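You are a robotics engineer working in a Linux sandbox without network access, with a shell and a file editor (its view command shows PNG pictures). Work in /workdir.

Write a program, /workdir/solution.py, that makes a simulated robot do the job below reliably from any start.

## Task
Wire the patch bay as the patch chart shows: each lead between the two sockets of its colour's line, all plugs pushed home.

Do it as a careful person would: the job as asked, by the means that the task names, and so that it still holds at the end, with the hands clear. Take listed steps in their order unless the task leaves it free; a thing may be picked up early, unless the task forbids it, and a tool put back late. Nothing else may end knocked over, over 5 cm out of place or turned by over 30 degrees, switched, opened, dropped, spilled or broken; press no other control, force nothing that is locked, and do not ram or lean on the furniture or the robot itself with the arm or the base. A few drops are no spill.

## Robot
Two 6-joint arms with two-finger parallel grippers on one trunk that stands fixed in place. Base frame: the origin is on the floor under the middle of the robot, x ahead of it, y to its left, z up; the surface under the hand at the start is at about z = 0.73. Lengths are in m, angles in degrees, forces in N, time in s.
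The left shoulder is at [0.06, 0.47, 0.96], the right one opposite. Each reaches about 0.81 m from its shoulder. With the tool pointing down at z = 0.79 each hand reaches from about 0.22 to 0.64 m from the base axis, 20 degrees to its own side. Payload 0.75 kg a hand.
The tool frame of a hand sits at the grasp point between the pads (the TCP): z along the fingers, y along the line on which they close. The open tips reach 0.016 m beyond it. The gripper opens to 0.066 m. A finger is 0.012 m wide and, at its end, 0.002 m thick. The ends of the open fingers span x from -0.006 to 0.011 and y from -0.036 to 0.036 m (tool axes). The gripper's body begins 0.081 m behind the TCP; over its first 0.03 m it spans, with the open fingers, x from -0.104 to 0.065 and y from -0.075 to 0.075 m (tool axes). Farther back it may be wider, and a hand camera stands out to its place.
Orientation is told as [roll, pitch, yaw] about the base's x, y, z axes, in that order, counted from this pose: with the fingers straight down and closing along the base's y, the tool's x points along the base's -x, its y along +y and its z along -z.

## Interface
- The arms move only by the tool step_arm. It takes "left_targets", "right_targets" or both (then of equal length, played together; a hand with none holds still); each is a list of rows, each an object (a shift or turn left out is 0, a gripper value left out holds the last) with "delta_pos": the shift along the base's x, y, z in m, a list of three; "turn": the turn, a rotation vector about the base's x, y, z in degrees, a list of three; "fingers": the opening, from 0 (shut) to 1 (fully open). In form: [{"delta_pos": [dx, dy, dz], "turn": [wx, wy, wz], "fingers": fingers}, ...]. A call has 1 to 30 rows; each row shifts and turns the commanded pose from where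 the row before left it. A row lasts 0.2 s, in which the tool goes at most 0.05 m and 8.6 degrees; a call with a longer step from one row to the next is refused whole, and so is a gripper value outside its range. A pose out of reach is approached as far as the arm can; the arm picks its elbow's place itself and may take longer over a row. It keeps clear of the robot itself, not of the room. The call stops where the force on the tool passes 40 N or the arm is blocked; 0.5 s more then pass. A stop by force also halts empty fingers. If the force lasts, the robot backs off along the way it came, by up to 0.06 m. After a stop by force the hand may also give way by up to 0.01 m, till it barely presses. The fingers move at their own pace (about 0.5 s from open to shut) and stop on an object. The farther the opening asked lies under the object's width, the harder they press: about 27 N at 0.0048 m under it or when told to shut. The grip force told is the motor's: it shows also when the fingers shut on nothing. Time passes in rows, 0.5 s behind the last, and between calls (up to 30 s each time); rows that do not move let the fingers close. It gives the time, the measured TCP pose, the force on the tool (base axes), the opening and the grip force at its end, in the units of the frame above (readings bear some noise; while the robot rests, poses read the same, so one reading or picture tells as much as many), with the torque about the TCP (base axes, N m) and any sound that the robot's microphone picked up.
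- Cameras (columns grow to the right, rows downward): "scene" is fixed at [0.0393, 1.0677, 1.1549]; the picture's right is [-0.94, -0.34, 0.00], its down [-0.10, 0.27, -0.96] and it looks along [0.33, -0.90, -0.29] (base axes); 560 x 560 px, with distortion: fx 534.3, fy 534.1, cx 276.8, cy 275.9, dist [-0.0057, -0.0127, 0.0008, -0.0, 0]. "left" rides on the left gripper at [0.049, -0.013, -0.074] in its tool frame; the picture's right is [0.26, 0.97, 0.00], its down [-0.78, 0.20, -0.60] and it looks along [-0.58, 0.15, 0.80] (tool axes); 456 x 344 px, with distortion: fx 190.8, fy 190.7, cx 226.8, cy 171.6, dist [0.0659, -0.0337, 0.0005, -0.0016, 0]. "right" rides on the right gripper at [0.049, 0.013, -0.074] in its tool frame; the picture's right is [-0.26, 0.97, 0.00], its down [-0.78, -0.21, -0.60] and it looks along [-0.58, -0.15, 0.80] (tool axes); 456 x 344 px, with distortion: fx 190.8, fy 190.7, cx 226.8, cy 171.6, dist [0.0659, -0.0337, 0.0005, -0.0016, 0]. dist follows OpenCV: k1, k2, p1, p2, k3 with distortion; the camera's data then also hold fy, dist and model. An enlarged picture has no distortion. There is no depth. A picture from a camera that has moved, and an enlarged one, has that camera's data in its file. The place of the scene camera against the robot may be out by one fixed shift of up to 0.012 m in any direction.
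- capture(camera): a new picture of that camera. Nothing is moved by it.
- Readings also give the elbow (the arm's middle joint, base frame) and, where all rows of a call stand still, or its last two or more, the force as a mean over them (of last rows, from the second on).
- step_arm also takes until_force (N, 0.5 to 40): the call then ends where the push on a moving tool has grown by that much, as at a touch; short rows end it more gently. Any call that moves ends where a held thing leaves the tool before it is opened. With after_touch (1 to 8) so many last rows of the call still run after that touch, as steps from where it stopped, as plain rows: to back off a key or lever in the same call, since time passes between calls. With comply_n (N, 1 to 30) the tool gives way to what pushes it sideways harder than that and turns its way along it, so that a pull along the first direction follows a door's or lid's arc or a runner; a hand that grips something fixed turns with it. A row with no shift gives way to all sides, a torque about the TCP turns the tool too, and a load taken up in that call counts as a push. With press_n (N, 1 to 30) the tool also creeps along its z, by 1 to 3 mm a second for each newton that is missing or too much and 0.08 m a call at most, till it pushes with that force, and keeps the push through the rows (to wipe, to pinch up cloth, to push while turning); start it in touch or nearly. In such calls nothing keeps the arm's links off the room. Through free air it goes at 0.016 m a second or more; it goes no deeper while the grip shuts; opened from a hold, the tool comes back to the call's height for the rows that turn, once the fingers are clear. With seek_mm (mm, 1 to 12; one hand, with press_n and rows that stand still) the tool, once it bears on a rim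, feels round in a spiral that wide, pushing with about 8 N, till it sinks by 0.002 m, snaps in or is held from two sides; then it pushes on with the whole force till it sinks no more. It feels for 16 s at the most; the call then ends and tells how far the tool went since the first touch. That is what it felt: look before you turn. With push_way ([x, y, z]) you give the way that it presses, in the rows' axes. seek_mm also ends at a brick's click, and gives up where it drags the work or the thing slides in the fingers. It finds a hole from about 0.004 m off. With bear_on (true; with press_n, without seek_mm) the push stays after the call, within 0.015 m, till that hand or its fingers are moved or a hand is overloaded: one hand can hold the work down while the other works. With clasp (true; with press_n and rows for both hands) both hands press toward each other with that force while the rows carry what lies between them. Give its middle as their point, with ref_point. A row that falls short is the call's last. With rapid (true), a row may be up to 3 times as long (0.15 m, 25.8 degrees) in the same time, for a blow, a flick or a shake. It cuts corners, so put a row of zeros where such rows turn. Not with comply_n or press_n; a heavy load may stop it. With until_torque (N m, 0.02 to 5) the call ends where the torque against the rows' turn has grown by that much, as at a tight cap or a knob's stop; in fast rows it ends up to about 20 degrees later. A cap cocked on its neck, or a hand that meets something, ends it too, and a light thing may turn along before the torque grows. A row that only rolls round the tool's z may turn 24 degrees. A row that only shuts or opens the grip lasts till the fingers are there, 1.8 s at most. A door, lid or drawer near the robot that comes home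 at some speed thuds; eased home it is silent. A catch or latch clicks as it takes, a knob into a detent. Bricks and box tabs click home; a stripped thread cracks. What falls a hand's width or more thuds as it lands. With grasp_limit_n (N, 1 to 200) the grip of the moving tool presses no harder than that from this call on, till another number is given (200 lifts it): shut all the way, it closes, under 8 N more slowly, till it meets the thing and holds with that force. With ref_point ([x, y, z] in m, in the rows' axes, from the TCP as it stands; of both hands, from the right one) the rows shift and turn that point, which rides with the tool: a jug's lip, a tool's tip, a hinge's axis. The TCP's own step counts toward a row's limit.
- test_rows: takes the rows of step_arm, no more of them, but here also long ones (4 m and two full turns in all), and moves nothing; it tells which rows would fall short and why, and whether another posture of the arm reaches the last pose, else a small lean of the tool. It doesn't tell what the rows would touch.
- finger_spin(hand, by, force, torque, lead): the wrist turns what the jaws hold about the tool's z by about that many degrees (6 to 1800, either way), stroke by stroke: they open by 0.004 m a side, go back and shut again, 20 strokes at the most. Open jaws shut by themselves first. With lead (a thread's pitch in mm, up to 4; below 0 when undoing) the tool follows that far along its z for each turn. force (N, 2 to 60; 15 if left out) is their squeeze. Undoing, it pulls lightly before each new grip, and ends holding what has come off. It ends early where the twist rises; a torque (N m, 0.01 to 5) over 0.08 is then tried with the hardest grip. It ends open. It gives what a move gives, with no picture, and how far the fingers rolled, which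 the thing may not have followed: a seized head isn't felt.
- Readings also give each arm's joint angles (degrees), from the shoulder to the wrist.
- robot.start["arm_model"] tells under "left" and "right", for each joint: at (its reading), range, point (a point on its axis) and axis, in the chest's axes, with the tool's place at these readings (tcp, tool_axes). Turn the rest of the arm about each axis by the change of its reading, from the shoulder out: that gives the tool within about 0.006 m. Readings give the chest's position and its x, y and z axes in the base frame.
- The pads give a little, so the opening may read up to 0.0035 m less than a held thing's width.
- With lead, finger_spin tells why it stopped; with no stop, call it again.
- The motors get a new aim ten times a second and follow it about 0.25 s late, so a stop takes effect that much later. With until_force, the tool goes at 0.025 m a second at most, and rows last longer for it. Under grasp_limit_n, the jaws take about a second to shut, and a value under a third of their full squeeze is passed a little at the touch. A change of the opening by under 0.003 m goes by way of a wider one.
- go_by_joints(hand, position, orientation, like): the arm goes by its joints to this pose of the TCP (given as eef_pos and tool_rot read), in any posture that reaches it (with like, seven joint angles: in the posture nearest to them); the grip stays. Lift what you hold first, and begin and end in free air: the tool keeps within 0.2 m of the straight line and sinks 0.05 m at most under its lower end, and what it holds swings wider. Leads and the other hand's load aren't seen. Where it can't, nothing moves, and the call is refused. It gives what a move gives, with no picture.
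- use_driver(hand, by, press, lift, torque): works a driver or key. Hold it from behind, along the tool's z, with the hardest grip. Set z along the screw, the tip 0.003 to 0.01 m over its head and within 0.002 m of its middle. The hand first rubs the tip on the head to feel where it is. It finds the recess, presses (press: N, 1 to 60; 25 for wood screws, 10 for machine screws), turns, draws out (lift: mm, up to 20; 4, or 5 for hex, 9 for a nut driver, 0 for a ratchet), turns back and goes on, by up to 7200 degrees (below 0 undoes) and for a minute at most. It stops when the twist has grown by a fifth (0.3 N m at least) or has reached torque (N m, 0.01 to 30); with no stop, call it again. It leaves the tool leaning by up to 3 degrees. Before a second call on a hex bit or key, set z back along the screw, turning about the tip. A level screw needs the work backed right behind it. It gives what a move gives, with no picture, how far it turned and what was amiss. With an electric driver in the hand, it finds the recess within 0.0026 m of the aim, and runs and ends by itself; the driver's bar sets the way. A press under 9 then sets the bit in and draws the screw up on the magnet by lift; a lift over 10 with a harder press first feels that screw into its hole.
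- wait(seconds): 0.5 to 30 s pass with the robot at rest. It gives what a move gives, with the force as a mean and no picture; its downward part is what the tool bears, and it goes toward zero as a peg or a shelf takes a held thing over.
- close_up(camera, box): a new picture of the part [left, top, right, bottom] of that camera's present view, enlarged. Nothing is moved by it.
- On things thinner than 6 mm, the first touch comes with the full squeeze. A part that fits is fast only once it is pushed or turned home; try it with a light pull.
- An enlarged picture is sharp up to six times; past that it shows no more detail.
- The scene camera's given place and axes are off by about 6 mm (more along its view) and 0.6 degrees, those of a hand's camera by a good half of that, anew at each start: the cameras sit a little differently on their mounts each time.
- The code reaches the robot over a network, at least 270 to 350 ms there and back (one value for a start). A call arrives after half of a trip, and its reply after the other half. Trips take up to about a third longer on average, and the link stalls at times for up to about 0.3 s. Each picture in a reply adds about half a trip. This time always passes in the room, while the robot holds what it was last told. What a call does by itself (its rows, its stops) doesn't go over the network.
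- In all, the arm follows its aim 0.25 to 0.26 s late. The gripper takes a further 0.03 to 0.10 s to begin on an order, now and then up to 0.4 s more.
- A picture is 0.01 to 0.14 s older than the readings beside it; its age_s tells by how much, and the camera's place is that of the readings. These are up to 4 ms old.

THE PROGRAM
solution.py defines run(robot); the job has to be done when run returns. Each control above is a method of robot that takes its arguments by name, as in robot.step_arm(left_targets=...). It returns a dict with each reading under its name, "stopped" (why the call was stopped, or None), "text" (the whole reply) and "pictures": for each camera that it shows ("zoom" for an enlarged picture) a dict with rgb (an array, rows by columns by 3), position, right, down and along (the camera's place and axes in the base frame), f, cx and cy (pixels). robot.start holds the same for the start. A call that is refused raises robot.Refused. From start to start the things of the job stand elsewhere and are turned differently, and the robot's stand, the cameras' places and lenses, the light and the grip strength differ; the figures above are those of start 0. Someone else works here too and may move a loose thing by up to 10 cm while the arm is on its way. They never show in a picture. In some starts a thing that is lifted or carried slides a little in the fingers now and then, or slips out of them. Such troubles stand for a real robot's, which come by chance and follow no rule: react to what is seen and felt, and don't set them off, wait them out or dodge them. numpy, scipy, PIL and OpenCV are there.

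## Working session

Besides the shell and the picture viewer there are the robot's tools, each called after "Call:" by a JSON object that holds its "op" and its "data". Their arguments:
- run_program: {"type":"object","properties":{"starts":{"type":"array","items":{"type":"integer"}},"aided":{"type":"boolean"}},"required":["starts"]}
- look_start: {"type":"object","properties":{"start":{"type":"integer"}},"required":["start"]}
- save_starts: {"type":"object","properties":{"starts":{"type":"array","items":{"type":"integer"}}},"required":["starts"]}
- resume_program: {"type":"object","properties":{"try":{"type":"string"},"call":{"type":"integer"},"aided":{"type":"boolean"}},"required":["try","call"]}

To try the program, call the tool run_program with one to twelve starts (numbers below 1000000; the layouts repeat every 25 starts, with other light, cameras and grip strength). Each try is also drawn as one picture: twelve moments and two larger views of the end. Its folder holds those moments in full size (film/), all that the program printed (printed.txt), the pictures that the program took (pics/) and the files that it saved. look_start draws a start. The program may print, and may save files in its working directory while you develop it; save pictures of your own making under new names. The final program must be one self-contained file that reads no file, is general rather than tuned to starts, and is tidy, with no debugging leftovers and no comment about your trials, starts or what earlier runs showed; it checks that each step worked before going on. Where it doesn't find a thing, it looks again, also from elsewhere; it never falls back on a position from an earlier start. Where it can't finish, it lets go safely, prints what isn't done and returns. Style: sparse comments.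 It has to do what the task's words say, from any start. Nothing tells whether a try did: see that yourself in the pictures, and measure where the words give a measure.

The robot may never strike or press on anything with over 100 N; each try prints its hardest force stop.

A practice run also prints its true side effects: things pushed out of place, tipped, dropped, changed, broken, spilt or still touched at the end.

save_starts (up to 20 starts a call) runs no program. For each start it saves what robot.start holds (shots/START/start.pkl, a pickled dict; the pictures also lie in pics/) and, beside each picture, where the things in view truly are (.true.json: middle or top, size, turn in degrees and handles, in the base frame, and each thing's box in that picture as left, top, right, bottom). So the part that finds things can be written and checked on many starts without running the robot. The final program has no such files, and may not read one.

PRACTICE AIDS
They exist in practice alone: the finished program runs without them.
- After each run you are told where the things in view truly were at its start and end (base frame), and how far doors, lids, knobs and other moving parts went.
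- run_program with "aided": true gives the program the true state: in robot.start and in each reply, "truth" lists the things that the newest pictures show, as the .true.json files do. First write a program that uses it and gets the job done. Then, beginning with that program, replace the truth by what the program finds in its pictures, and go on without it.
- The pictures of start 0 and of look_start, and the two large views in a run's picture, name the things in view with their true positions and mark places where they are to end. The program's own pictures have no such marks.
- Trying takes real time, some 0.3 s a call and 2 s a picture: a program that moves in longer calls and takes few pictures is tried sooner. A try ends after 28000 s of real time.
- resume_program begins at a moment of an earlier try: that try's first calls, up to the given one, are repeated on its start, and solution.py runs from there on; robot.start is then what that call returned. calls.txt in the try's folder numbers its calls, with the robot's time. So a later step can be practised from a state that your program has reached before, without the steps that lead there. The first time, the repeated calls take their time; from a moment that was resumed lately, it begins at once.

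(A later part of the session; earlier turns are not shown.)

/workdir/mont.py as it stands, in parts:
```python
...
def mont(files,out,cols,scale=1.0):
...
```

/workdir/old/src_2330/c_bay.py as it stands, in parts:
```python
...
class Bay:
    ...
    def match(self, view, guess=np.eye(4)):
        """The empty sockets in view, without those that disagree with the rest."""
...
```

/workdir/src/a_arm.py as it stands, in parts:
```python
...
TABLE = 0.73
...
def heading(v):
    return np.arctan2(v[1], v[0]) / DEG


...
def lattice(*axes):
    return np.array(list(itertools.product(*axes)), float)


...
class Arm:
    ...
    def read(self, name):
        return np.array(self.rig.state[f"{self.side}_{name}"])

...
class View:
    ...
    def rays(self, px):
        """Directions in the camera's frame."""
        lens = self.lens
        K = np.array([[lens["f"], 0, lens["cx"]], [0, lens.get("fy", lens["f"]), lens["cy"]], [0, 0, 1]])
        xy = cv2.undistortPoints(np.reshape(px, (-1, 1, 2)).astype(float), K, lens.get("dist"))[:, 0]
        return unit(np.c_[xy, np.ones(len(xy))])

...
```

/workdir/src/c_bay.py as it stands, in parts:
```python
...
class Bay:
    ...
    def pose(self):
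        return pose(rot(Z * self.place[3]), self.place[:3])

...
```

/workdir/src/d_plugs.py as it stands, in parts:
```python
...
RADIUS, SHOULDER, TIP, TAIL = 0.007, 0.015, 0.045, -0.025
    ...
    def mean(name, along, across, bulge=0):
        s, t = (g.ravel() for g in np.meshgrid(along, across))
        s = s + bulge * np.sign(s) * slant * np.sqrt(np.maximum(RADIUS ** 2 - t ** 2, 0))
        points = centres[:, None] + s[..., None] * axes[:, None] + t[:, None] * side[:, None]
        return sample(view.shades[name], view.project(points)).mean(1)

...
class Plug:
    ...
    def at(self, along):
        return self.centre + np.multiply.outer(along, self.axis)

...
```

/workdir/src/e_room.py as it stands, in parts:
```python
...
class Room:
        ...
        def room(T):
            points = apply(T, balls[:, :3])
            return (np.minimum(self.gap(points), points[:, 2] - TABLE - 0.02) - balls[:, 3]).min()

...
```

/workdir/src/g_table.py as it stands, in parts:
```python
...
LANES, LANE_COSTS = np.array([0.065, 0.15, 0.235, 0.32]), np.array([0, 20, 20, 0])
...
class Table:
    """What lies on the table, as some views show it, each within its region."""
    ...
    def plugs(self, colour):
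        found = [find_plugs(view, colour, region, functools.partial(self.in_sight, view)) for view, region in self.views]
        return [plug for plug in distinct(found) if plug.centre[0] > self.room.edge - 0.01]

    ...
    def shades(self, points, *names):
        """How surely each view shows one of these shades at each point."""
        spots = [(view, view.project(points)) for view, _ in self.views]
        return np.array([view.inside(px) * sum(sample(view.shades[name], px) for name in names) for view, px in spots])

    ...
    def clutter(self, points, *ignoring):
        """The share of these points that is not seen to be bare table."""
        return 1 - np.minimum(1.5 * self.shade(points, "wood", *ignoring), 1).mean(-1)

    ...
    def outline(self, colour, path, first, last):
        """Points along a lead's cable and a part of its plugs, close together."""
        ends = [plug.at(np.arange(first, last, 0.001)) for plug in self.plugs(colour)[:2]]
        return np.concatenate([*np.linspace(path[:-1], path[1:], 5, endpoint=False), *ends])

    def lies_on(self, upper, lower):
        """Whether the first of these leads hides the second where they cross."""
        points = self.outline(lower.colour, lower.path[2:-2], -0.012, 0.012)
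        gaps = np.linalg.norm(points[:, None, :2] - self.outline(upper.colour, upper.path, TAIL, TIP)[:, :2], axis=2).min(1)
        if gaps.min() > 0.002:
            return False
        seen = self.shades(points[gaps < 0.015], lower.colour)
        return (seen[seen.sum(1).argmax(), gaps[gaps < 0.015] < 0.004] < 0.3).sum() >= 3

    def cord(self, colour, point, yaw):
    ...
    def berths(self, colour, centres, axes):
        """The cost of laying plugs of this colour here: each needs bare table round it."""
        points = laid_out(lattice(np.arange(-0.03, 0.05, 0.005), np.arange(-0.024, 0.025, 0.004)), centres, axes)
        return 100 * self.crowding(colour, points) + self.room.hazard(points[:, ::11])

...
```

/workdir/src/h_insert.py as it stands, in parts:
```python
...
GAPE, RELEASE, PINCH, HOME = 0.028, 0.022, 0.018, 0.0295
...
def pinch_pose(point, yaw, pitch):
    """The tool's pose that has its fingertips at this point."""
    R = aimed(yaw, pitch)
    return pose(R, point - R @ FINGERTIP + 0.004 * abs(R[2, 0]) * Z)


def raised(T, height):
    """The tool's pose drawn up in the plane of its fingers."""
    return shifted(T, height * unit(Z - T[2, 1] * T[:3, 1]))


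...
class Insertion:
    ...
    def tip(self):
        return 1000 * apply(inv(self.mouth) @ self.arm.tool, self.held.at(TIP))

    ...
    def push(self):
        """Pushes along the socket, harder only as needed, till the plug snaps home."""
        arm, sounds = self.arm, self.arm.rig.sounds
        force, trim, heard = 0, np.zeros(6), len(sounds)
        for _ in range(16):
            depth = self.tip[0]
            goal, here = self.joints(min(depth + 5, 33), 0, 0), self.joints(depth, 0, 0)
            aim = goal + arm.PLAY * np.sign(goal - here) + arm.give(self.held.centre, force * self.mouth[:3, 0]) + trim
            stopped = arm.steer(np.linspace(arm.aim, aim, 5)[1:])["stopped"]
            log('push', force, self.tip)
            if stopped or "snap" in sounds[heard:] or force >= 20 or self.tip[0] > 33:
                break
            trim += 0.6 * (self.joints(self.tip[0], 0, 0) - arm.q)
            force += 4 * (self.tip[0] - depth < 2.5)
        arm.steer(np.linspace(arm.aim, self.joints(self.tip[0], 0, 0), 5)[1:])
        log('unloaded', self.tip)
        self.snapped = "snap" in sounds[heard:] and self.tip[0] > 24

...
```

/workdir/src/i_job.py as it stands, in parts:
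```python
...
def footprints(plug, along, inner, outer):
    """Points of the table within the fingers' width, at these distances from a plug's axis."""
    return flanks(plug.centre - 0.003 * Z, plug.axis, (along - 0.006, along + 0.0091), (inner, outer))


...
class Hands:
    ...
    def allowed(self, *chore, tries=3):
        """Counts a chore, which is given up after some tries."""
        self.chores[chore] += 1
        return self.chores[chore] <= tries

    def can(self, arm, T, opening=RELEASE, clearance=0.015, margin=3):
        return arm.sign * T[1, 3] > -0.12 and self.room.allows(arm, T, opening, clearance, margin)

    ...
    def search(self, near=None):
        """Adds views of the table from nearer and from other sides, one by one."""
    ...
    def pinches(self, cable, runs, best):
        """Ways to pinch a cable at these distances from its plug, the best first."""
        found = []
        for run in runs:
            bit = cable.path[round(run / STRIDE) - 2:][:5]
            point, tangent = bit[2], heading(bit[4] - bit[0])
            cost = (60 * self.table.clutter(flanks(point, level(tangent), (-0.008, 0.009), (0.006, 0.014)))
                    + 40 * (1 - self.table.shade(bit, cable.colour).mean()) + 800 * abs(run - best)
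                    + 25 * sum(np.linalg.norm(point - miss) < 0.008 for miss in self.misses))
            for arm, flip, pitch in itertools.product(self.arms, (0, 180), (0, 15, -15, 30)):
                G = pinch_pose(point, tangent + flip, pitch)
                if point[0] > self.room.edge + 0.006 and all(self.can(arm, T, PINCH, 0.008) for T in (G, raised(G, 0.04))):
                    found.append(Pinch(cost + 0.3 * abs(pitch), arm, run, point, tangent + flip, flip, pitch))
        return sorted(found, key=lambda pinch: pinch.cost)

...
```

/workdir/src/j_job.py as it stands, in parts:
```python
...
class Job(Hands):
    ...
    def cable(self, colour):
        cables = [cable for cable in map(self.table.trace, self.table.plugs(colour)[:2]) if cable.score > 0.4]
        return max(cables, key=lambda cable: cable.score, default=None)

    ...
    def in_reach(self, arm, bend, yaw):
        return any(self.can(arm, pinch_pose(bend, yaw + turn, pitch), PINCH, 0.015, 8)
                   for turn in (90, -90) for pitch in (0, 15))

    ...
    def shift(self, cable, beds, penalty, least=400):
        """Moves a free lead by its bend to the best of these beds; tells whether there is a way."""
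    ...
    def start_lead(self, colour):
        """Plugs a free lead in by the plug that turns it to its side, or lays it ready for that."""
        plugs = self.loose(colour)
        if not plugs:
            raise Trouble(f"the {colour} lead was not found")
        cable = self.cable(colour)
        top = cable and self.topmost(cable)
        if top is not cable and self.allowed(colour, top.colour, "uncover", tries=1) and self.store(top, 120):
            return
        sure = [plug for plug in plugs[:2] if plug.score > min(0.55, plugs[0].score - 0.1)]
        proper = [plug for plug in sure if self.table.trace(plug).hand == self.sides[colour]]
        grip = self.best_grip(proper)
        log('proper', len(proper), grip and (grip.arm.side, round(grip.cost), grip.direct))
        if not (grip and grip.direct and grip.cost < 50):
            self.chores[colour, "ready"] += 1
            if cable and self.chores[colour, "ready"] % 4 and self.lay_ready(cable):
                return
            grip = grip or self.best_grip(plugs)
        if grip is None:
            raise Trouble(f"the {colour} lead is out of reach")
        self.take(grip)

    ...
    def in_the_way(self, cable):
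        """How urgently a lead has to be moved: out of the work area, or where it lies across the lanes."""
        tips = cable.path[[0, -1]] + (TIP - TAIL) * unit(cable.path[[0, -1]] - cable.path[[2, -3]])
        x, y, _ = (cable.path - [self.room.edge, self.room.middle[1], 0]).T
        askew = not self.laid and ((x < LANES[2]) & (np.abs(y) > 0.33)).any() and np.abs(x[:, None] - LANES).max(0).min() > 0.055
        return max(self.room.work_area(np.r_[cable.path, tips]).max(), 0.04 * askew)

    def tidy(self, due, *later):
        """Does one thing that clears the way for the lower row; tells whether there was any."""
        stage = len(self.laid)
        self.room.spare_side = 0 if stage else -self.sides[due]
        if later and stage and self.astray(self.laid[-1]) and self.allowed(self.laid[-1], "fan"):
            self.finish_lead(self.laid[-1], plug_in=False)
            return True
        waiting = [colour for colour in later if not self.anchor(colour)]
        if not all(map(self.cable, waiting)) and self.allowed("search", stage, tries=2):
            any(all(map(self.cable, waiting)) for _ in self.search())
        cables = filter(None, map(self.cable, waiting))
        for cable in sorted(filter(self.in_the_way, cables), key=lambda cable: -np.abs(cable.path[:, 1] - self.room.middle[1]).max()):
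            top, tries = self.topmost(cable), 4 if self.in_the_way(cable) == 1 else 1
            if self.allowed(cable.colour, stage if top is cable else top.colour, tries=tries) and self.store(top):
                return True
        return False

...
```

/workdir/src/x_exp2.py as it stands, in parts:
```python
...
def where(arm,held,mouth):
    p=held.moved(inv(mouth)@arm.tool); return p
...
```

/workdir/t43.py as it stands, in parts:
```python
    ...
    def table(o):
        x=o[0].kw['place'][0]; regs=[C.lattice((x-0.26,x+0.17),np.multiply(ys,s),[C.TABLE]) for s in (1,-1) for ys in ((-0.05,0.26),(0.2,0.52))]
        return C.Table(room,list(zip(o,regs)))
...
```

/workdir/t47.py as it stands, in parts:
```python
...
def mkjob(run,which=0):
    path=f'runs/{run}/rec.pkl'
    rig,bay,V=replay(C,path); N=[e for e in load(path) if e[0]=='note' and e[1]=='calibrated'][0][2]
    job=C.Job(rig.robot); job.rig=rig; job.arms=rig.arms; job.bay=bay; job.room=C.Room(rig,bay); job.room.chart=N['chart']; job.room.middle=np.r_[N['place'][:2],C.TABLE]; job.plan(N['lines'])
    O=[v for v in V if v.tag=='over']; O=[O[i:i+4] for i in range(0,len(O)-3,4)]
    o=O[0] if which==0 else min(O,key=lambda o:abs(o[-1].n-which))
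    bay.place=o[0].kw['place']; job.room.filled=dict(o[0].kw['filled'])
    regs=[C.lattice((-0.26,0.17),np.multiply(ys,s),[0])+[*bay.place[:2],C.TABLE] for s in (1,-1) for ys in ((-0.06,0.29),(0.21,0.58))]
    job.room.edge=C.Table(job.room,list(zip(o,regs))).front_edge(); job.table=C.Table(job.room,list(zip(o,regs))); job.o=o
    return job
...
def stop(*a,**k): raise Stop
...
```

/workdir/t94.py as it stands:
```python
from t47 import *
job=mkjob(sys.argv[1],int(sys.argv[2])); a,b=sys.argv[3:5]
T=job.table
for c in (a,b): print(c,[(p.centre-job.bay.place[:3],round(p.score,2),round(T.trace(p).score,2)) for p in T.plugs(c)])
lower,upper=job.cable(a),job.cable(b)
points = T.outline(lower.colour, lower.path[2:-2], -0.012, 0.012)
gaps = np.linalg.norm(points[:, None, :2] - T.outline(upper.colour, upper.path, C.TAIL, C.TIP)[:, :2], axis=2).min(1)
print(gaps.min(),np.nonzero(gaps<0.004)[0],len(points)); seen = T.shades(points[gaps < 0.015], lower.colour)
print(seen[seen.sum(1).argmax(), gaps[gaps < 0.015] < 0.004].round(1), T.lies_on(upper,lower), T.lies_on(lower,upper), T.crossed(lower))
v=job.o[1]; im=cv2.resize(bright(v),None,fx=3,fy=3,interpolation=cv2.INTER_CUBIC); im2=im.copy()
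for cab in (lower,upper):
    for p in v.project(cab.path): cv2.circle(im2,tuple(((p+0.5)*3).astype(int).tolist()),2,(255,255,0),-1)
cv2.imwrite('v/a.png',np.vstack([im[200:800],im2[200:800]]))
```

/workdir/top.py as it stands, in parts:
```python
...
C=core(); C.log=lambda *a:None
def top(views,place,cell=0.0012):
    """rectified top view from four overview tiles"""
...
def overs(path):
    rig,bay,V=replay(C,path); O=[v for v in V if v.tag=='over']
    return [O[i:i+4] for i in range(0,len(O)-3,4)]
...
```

View /workdir/v/a.png

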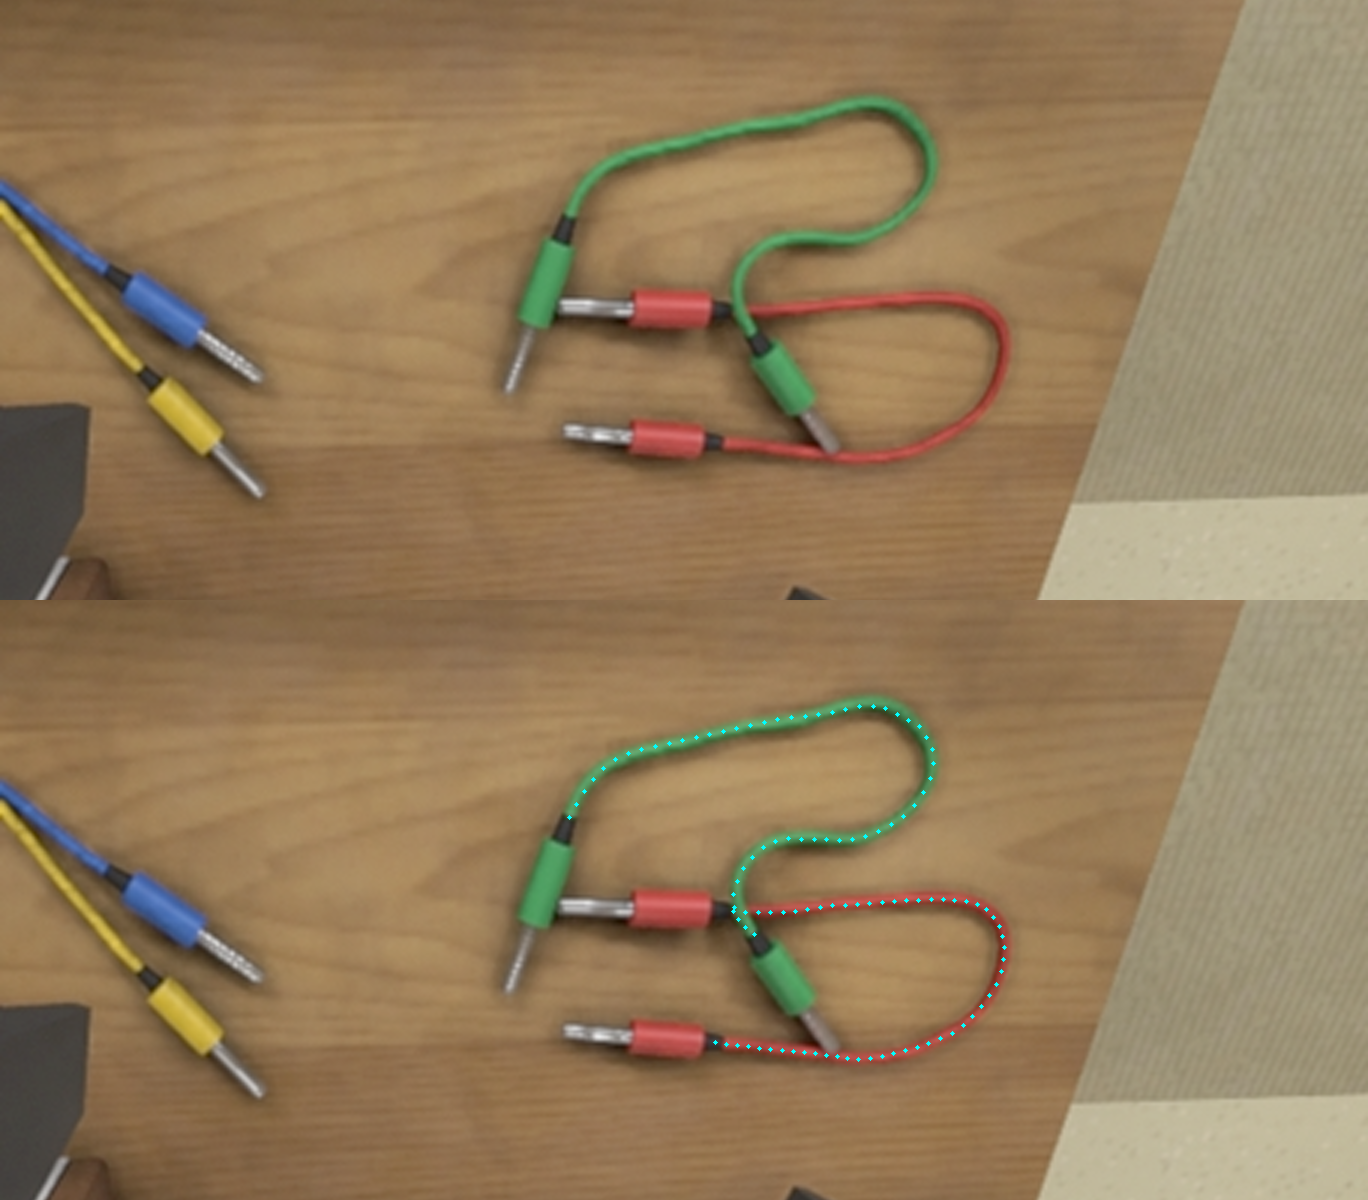

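```bash
cd /workdir; python3 - <<'E'
def sub(p,a,b):
    s=open(p).read(); assert s.count(a)==1,(p,a,s.count(a)); open(p,'w').write(s.replace(a,b))
sub('src/g_table.py','''        points = self.outline(lower.colour, lower.path[2:-2], -0.012, 0.012)
''','''        points = self.outline(lower.colour, lower.path[2:-2], TAIL - 0.007, 0.012)
''')
sub('src/g_table.py','''        seen = self.shades(points[gaps < 0.015], lower.colour)
        return (seen[seen.sum(1).argmax(), gaps[gaps < 0.015] < 0.004] < 0.3).sum() >= 3
''','''        points, gaps = points[gaps < 0.015], gaps[gaps < 0.015]
        sleeve = np.any([np.linalg.norm(points - plug.at(-0.02), axis=1) < 0.009 for plug in self.plugs(lower.colour)], 0)
        seen = self.shades(points, lower.colour) + sleeve * self.shades(points, "black")
        return (seen[seen.sum(1).argmax(), gaps < 0.004] < 0.3).sum() >= 3
''')
sub('src/h_insert.py','''        """Pushes along the socket, harder only as needed, till the plug snaps home."""''','''        """Pushes along the socket, harder only as needed, till the plug snaps, and then on to its stop."""''')
sub('src/h_insert.py','''            depth = self.tip[0]
            goal, here''','''            depth, last = self.tip[0], "snap" in sounds[heard:]
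            force = min(force, 8) if last else force
            goal, here''')
sub('src/h_insert.py','''if stopped or "snap" in sounds[heard:] or force >= 20 or self.tip[0] > 33:''','''if stopped or last or force >= 20 or self.tip[0] > 32:''')
E
cat > t95.py <<'E'
from t47 import *
import itertools
def old(self, upper, lower):
    points = self.outline(lower.colour, lower.path[2:-2], -0.012, 0.012)
    gaps = np.linalg.norm(points[:, None, :2] - self.outline(upper.colour, upper.path, C.TAIL, C.TIP)[:, :2], axis=2).min(1)
    if gaps.min() > 0.002: return False
    seen = self.shades(points[gaps < 0.015], lower.colour)
    return (seen[seen.sum(1).argmax(), gaps[gaps < 0.015] < 0.004] < 0.3).sum() >= 3
ims=[]
for run in sys.argv[2:]:
    job=mkjob(run); O=overs(f'runs/{run}/rec.pkl'); seenpairs=set(); n=0
    regs=[r for _,r in job.table.views]
    for o in O:
        job.room.filled=dict(o[0].kw['filled'])
        if len(job.room.filled)>=6: break
        for v in o:
            v.arm=job.arms[v.arm.side=='right']
        T=job.table=C.Table(job.room,list(zip(o,regs)))
        cabs=[c for c in (job.cable(c) for c in job.order if c not in job.room.filled.values()) if c]
        for u,l in itertools.permutations(cabs,2):
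            a,b=old(T,u,l),T.lies_on(u,l); n+=bool(b)
            if a!=b and (u.colour,l.colour) not in seenpairs:
                seenpairs.add((u.colour,l.colour)); im=top(o,o[0].kw['place']); y=int((0.6-(l.path[:,1].mean()-o[0].kw['place'][1]))/0.0012); y=np.clip(y,150,850)
                im=cv2.resize(im[:,y-150:y+150],None,fx=1.5,fy=1.5); cv2.putText(im,f'{run[9:]} {o[-1].n} {u.colour} on {l.colour} {b}',(5,20),0,0.6,(0,255,255),2); ims.append(im)
    print(run,n,len(ims),flush=True)
if ims: mont(ims,sys.argv[1],4,1.0)
E
export OMP_NUM_THREADS=1; (timeout 560 python3 t95.py v/a.png 020_start{50,53,58,59,60} & timeout 560 python3 t95.py v/b.png 020_start{61,68,91,94,96}; wait)
```

```text
020_start50 6 0
020_start61 8 1
020_start53 27 0
020_start68 10 1
020_start91 16 2
020_start58 10 0
020_start59 7 0
020_start94 18 2
020_start60 0 0
020_start96 0 2
```

View /workdir/v/b.png

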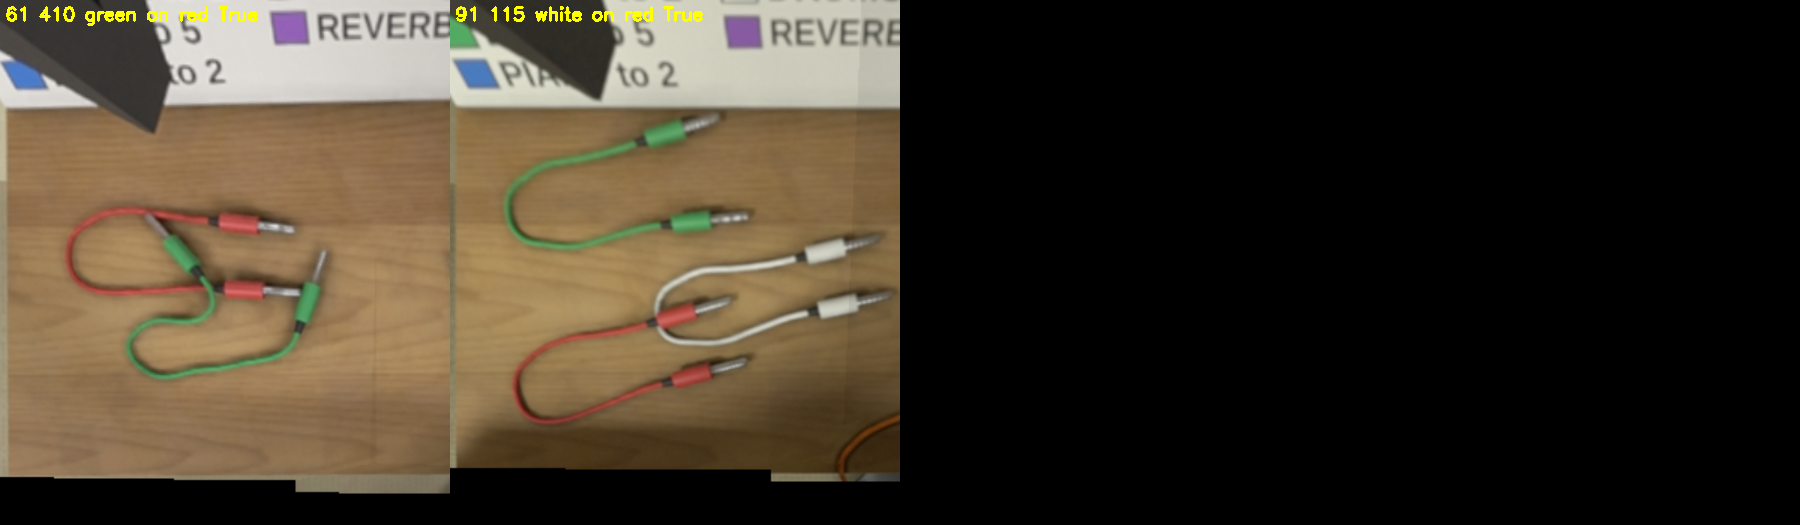

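```bash
cd /workdir; python3 - <<'E'
def sub(p,a,b):
    s=open(p).read(); assert s.count(a)==1,(p,a,s.count(a)); open(p,'w').write(s.replace(a,b))
sub('src/g_table.py','''        seen = self.shades(points, lower.colour) + sleeve * self.shades(points, "black")
        return (seen[seen.sum(1).argmax(), gaps < 0.004] < 0.3).sum() >= 3
''','''        seen = np.where(sleeve, 1 - self.shades(points, upper.colour), self.shades(points, lower.colour))
        return (seen[self.shades(points, lower.colour).sum(1).argmax(), gaps < 0.004] < 0.3).sum() >= 3
''')
sub('src/j_job.py','''"uncover", tries=1)''','''"uncover", tries=2)''')
E
export OMP_NUM_THREADS=1; (timeout 560 python3 t95.py v/a.png 020_start{50,53,58,59} & timeout 560 python3 t95.py v/b.png 020_start{61,68,91,94}; wait)
```

```text
020_start50 6 0
020_start61 8 1
020_start53 27 0
020_start68 10 1
020_start91 14 1
020_start58 10 0
020_start59 7 0
020_start94 18 1
```

```bash
cd /workdir; cat > strip.py <<'E'
import glob,re,ast,sys
text=''.join(open(f).read() for f in sorted(glob.glob('src/[a-w]_*.py')) if 'dev_rec' not in f)
lines=[l for l in text.split('\n') if not re.match(r'\s*(log|note)\(',l) and not l.rstrip().endswith('# dev')]
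text='\n'.join(lines).rstrip('\n')+'\n'
ast.parse(text); open(sys.argv[1],'w').write(text); print(len(lines),'lines')
E
python3 strip.py clean.py; grep -nE "\blog\(|note\(|_tb|_REC|LIMIT|dev\b|print\(" clean.py; python3 -m pyflakes clean.py 2>&1 | head; awk 'length>120' clean.py | wc -l; awk '{print length}' clean.py | sort -n | tail -3; grep -n "#" clean.py
python3 - <<'E'
import ast,collections,re
src=open('/workdir/clean.py').read(); t=ast.parse(src)
names=collections.Counter(re.findall(r'[A-Za-z_]\w*',src))
for n in ast.walk(t):
    if isinstance(n,(ast.FunctionDef,ast.ClassDef)) and names[n.name]<2: print('unused def',n.name)
    if isinstance(n,ast.FunctionDef):
        st={x.id for x in ast.walk(n) if isinstance(x,ast.Name) and isinstance(x.ctx,ast.Store)}|{a.arg for a in n.args.args}
        ld={x.id for x in ast.walk(n) if isinstance(x,ast.Name) and isinstance(x.ctx,ast.Load)}
        if st-ld-{'_','self'}: print('unused in',n.name,st-ld-{'_','self'})
for n in t.body:
    if isinstance(n,ast.Assign):
        for x in ast.walk(n):
            if isinstance(x,ast.Name) and isinstance(x.ctx,ast.Store) and names[x.id]<2: print('unused const',x.id)
attrs=collections.Counter(x.attr for x in ast.walk(t) if isinstance(x,ast.Attribute) and isinstance(x.ctx,ast.Load))
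print({x.attr for x in ast.walk(t) if isinstance(x,ast.Attribute) and isinstance(x.ctx,ast.Store) and not attrs[x.attr]})
E
```

```text
2257 lines
593:        grey = np.log(cv2.GaussianBlur(view.rgb.mean(2).astype(np.float32) + 8, (0, 0), 0.7))
645:    tint = np.log(rgb[..., ::2] / rgb[..., 1:2]) - WOOD
650:    tint -= ramp(np.log(value), -0.3, -1)[..., None] * SHADOW
1028:            tint = np.log(ink[:, ::2] / ink[:, 1:2]) - np.median(np.log(paper[:, ::2] / paper[:, 1:2]), 0)
2245:            print("Not done:", "; ".join(undone) or "the bay or its chart could not be made out")
python3.13: No module named pyflakes
15
127
129
134
77:# ---------------------------------------------------------------- arms
85:    # Spread of the errors: joint zeros, bending under weight, turn and shift of the camera.
262:            # The wrist strays anew with every move, so only a part of its miss is worth correcting.
287:# ---------------------------------------------------------------- pictures
299:        # The arm may have settled a little since its last reading.
382:# ---------------------------------------------------------------- rows of sockets
438:# ---------------------------------------------------------------- the bay
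626:# ---------------------------------------------------------------- plugs
628:# Tints as the logarithms of red and of blue over green, with the panel as white.
631:# The table's tint, and how a deep shadow shifts every tint.
633:# A plug's radius, and the places of its parts along it from the middle of its coloured body.
660:    # White blurs into the wood beside it, and so does blue to a thin grey line.
742:        # Two plugs that touch show as one patch.
779:# Points on a plug's edges, seen from behind: place along it, radius, angle round it, and slope if on a flank.
890:# ---------------------------------------------------------------- free space
921:        # The point of the table where the panel stood at first; the bay may slide, the room does not.
1006:# ---------------------------------------------------------------- the chart
1046:# ---------------------------------------------------------------- the table top
1049:# A cable is set in a U. Its hand is 1 if it leads to the left of the plug it was traced from, else -1.
1051:# A place for a whole lead, and the move that brings it there: "drag", "lift", or a lift with a "trail" at its end.
1054:# Waiting leads lie in lanes at these distances from the table's edge; the outer lanes are filled first.
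1062:# A lead at rest, measured from the middle of its bend: along it and across it.
1140:        # Pins show as white.
1180:            # Where the cable does not show, it is taken to head for the other plug.
1236:            # Plugs catch on a cable that crosses their lead.
1241:            # Plugs that are lowered onto the table may topple sideways.
1264:# ---------------------------------------------------------------- gripping and plugging in
1267:# A cable is carried with so light a squeeze that it slips out rather than pull the bay along.
1443:# ---------------------------------------------------------------- the hands
1445:# Tilts of a held plug, and how far behind and below its middle the free end of its lead then hangs.
1447:# The way of a hand that lifts a lead by its bend: shares of the way to its plugs, and heights.
1449:# The way of a hand that lays a lead down by its bend: distances from the bend's place, and heights.
1700:                # It may lie higher, along the line on which it was seen before.
1727:        # A pin that lies under a cable is drawn out backwards.
1818:# ---------------------------------------------------------------- the job
1922:    # ---- moving leads
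2106:    # ---- deciding
set()
```

```bash
cd /workdir; awk 'length>120 {print FILENAME":"FNR": "$0}' src/[a-w]_*.py | grep -vE ":\s+(log|note)\(|dev_rec|# dev"
```

```text
src/e_room.py:65:         eye, rays = view.pose[:3, 3], view.rays(lattice(np.arange(1.5, w, 4), np.arange(1.5, h, 4))) @ view.pose[:3, :3].T
src/e_room.py:66:         points = eye + (TABLE + np.linspace(0.002, 0.112, 12)[:, None, None] - eye[2]) * rays / np.minimum(rays[:, 2:], -0.01)
src/g_table.py:67:         found = [find_plugs(view, colour, region, functools.partial(self.in_sight, view)) for view, region in self.views]
src/g_table.py:129:         mates = [p for p in self.plugs(plug.colour)[:2] if p.score > 0.55 and np.linalg.norm(p.centre - plug.centre) > 0.01]
src/g_table.py:155:         gaps = np.linalg.norm(points[:, None, :2] - self.outline(upper.colour, upper.path, TAIL, TIP)[:, :2], axis=2).min(1)
src/g_table.py:159:         sleeve = np.any([np.linalg.norm(points - plug.at(-0.02), axis=1) < 0.009 for plug in self.plugs(lower.colour)], 0)
src/i_job.py:39:     enclosed, underfoot = (table.clutter(footprints(plug, along, *span)) for span in ((0.009, edge), (edge, edge + 0.004)))
src/i_job.py:205:                 if point[0] > self.room.edge + 0.006 and all(self.can(arm, T, PINCH, 0.008) for T in (G, raised(G, 0.04))):
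src/j_job.py:95:         crowding = 40 * self.table.clutter(footprints(plug, -0.003, 0.009, 0.0185), plug.colour) + 60 * (0.85 - plug.score)
src/j_job.py:199:         if late and len(self.laid) < 2 and not near and side * cable.path[:, 1].mean() < 0.05 and self.allowed(colour, "pass"):
src/j_job.py:200:             if self.shift(cable, self.table.beds(cable, "lift", False), lambda *bed: 1000 * (not self.in_reach(keeper, *bed))):
src/j_job.py:222:                 way = [pinch_pose(pinch.point + share * (spot - pinch.point) + z * Z, pinch.yaw + share * turn, pinch.pitch)
src/j_job.py:250:         centres, axes, costs = centres[near], axes[near], costs[near] + self.table.berths(colour, centres[near], axes[near])
src/j_job.py:348:         askew = not self.laid and ((x < LANES[2]) & (np.abs(y) > 0.33)).any() and np.abs(x[:, None] - LANES).max(0).min() > 0.055
src/j_job.py:362:         for cable in sorted(filter(self.in_the_way, cables), key=lambda cable: -np.abs(cable.path[:, 1] - self.room.middle[1]).max()):
```

```bash
cd /workdir; python3 - <<'E'
def sub(p,a,b):
    p='src/'+p; s=open(p).read(); assert s.count(a)==1,(p,a,s.count(a)); open(p,'w').write(s.replace(a,b))
sub('e_room.py','''        eye, rays = view.pose[:3, 3], view.rays(lattice(np.arange(1.5, w, 4), np.arange(1.5, h, 4))) @ view.pose[:3, :3].T
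        points = eye + (TABLE + np.linspace(0.002, 0.112, 12)[:, None, None] - eye[2]) * rays / np.minimum(rays[:, 2:], -0.01)
''','''        rays = view.rays(lattice(np.arange(1.5, w, 4), np.arange(1.5, h, 4))) @ view.pose[:3, :3].T
        eye, heights = view.pose[:3, 3], TABLE + np.linspace(0.002, 0.112, 12)[:, None, None]
        points = eye + (heights - eye[2]) * rays / np.minimum(rays[:, 2:], -0.01)
''')
sub('g_table.py','''functools.partial(self.in_sight, view)) for view, region in self.views]''','''functools.partial(self.in_sight, view))
                 for view, region in self.views]''')
sub('g_table.py','''[:2] if p.score > 0.55 and np.linalg''','''[:2]
                 if p.score > 0.55 and np.linalg''')
sub('g_table.py','''        gaps = np.linalg.norm(points[:, None, :2] - self.outline(upper.colour, upper.path, TAIL, TIP)[:, :2], axis=2).min(1)
''','''        over = self.outline(upper.colour, upper.path, TAIL, TIP)
        gaps = np.linalg.norm(points[:, None, :2] - over[:, :2], axis=2).min(1)
''')
sub('g_table.py','''        sleeve = np.any([np.linalg.norm(points - plug.at(-0.02), axis=1) < 0.009 for plug in self.plugs(lower.colour)], 0)
        seen = np.where(sleeve, 1 - self.shades(points, upper.colour), self.shades(points, lower.colour))
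        return (seen[self.shades(points, lower.colour).sum(1).argmax(), gaps < 0.004] < 0.3).sum() >= 3
''','''        sleeve = np.any([np.linalg.norm(points - p.at(-0.02), axis=1) < 0.009 for p in self.plugs(lower.colour)], 0)
        own = self.shades(points, lower.colour)
        hidden = np.where(sleeve, self.shades(points, upper.colour) > 0.7, own < 0.3)
        return hidden[own.sum(1).argmax(), gaps < 0.004].sum() >= 3
''')
sub('i_job.py','''(table.clutter(footprints(plug, along, *span)) for span in''','''(table.clutter(footprints(plug, along, *span))
                           for span in''')
sub('i_job.py','''                if point[0] > self.room.edge + 0.006 and all(self.can(arm, T, PINCH, 0.008) for T in (G, raised(G, 0.04))):
''','''                if on_table and all(self.can(arm, T, PINCH, 0.008) for T in (G, raised(G, 0.04))):
''')
sub('i_job.py','''            point, tangent = bit[2], heading(bit[4] - bit[0])
''','''            point, tangent, on_table = bit[2], heading(bit[4] - bit[0]), bit[2, 0] > self.room.edge + 0.006
''')
sub('j_job.py','''        crowding = 40 * self.table.clutter(footprints(plug, -0.003, 0.009, 0.0185), plug.colour) + 60 * (0.85 - plug.score)
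''','''        crowding = (40 * self.table.clutter(footprints(plug, -0.003, 0.009, 0.0185), plug.colour)
                    + 60 * (0.85 - plug.score))
''')
sub('j_job.py','''        if late and len(self.laid) < 2 and not near and side * cable.path[:, 1].mean() < 0.05 and self.allowed(colour, "pass"):
            if self.shift(cable, self.table.beds(cable, "lift", False), lambda *bed: 1000 * (not self.in_reach(keeper, *bed))):
''','''        across = not near and side * cable.path[:, 1].mean() < 0.05
        if late and across and len(self.laid) < 2 and self.allowed(colour, "pass"):
            beds = self.table.beds(cable, "lift", False)
            if self.shift(cable, beds, lambda *bed: 1000 * (not self.in_reach(keeper, *bed))):
''')
sub('j_job.py','''                way = [pinch_pose(pinch.point + share * (spot - pinch.point) + z * Z, pinch.yaw + share * turn, pinch.pitch)
''','''                pull = spot - pinch.point
                way = [pinch_pose(pinch.point + share * pull + z * Z, pinch.yaw + share * turn, pinch.pitch)
''')
sub('j_job.py','''        centres, axes, costs = centres[near], axes[near], costs[near] + self.table.berths(colour, centres[near], axes[near])
''','''        centres, axes = centres[near], axes[near]
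        costs = costs[near] + self.table.berths(colour, centres, axes)
''')
sub('j_job.py','''        askew = not self.laid and ((x < LANES[2]) & (np.abs(y) > 0.33)).any() and np.abs(x[:, None] - LANES).max(0).min() > 0.055
''','''        on_lanes = ((x < LANES[2]) & (np.abs(y) > 0.33)).any()
        askew = not self.laid and on_lanes and np.abs(x[:, None] - LANES).max(0).min() > 0.055
''')
sub('j_job.py','''        cables = filter(None, map(self.cable, waiting))
        for cable in sorted(filter(self.in_the_way, cables), key=lambda cable: -np.abs(cable.path[:, 1] - self.room.middle[1]).max()):
''','''        cables = [cable for cable in map(self.cable, waiting) if cable and self.in_the_way(cable)]
        for cable in sorted(cables, key=lambda cable: -np.abs(cable.path[:, 1] - self.room.middle[1]).max()):
''')
sub('j_job.py','''            any(all(map(self.cable, waiting)) for _ in self.search())
''','''            for _ in self.search():
                if all(map(self.cable, waiting)):
                    break
''')
E
python3 strip.py clean.py; awk 'length>120' clean.py | wc -l; export OMP_NUM_THREADS=1; python3 t94.py 020_start61 410 red green | tail -1; head -30 sim.py; (timeout 400 python3 sim.py 33 46 2>&1 | cut -c1-400 | tail -8)
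```

```text
2271 lines
0
[1. 1. 1. 1. 1. 1.] True False False
# offline tidy simulator: geometric leads, lower-row phase only
from lib import *
from mont import mont
import pickle,time,collections,os
C=core(); X,Y,Z,DEG=C.X,C.Y,C.Z,C.DEG
np.set_printoptions(precision=3)
INIT=pickle.load(open('sim_init.pkl','rb'))
BGR=dict(red=(40,40,220),orange=(20,140,255),yellow=(40,230,240),green=(60,170,40),blue=(220,110,30),purple=(190,60,150),white=(255,255,255))
K=1000
def resample(P,n=55):
    s=np.r_[0,np.cumsum(np.linalg.norm(np.diff(P,axis=0),axis=1))]
    return np.array([np.interp(np.linspace(0,s[-1],n),s,P[:,k]) for k in range(3)]).T
def U(bend,yaw,colour):
    half=np.array([(0,0),(0.001,0.010),(0.005,0.02),(0.014,0.029),(0.03,0.035),(0.06,0.034),(0.09,0.027),(0.12,0.022)])
    sh=np.r_[half[::-1],half[1:]*[1,-1]]
    path=resample(C.laid_out(sh,bend[None],C.level(yaw)[None])[0]); path[:,2]=C.TABLE+C.CORD
    ax=C.level(yaw)
    return dict(path=path,plugs=[(np.r_[(e+0.025*ax)[:2],C.TABLE+C.RADIUS],ax) for e in path[[0,-1]]])
def joined(a,b):
    p0,p1=a.at(C.TAIL),b.at(C.TAIL)
    t=np.linspace(0,1,60)[:,None]
    def bez(h): return (1-t)**3*p0+3*(1-t)**2*t*(p0-h*a.axis)+3*(1-t)*t*t*(p1-h*b.axis)+t**3*p1
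    hs=np.linspace(0.02,0.25,60); L=[np.linalg.norm(np.diff(bez(h),axis=0),axis=1).sum() for h in hs]
    return resample(bez(hs[np.argmin(np.abs(np.array(L)-0.27))]))
class World:
    def __init__(s,init,seed):
        s.rng=np.random.default_rng(seed); s.init=init; s.leads={}
        for c,l in init['leads'].items():
            P=l['path'].copy(); ps=[(np.r_[(P[e]+0.025*C.unit((P[e]-P[f])*[1,1,0]))[:2],0.737],C.unit((P[e]-P[f])*[1,1,0])) for e,f in((0,2),(-1,-4))]
            if len(l['plugs'])==2: ps=sorted(l['plugs'],key=lambda p:np.linalg.norm(p[0]-P[0]))
   lift blue     ===== blue lift to right 0 0 0 35 0 [0.06 0.09] -60 | 
   PLUG blue 0['c:yellow']     
   PLUG purple 14['c:orange']     
   PLUG red 1['c:yellow', 'p:blue']     
   PLUG white 0['p:orange', 'c:purple']     
   PLUG green 9['p:yellow', 'c:blue', 'c:red', 'c:white']     
016_start46 14 {'drag': 5, 'lift': 4, 'c': 7, 'p': 3} 
{'lift': 9, 'drag': 10, 'c': 16, 'p': 5, 'P': 1}
```

```bash
cd /workdir; cp clean.py solution.py; python3 -m py_compile solution.py && echo ok; mkdir -p old/src_021; cp src/*.py old/src_021/; cp solution.py old/sol_021.py; df -h /workdir | tail -1
```

```text
ok
/dev/vda        252G  3.3G   78G   4% /
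```

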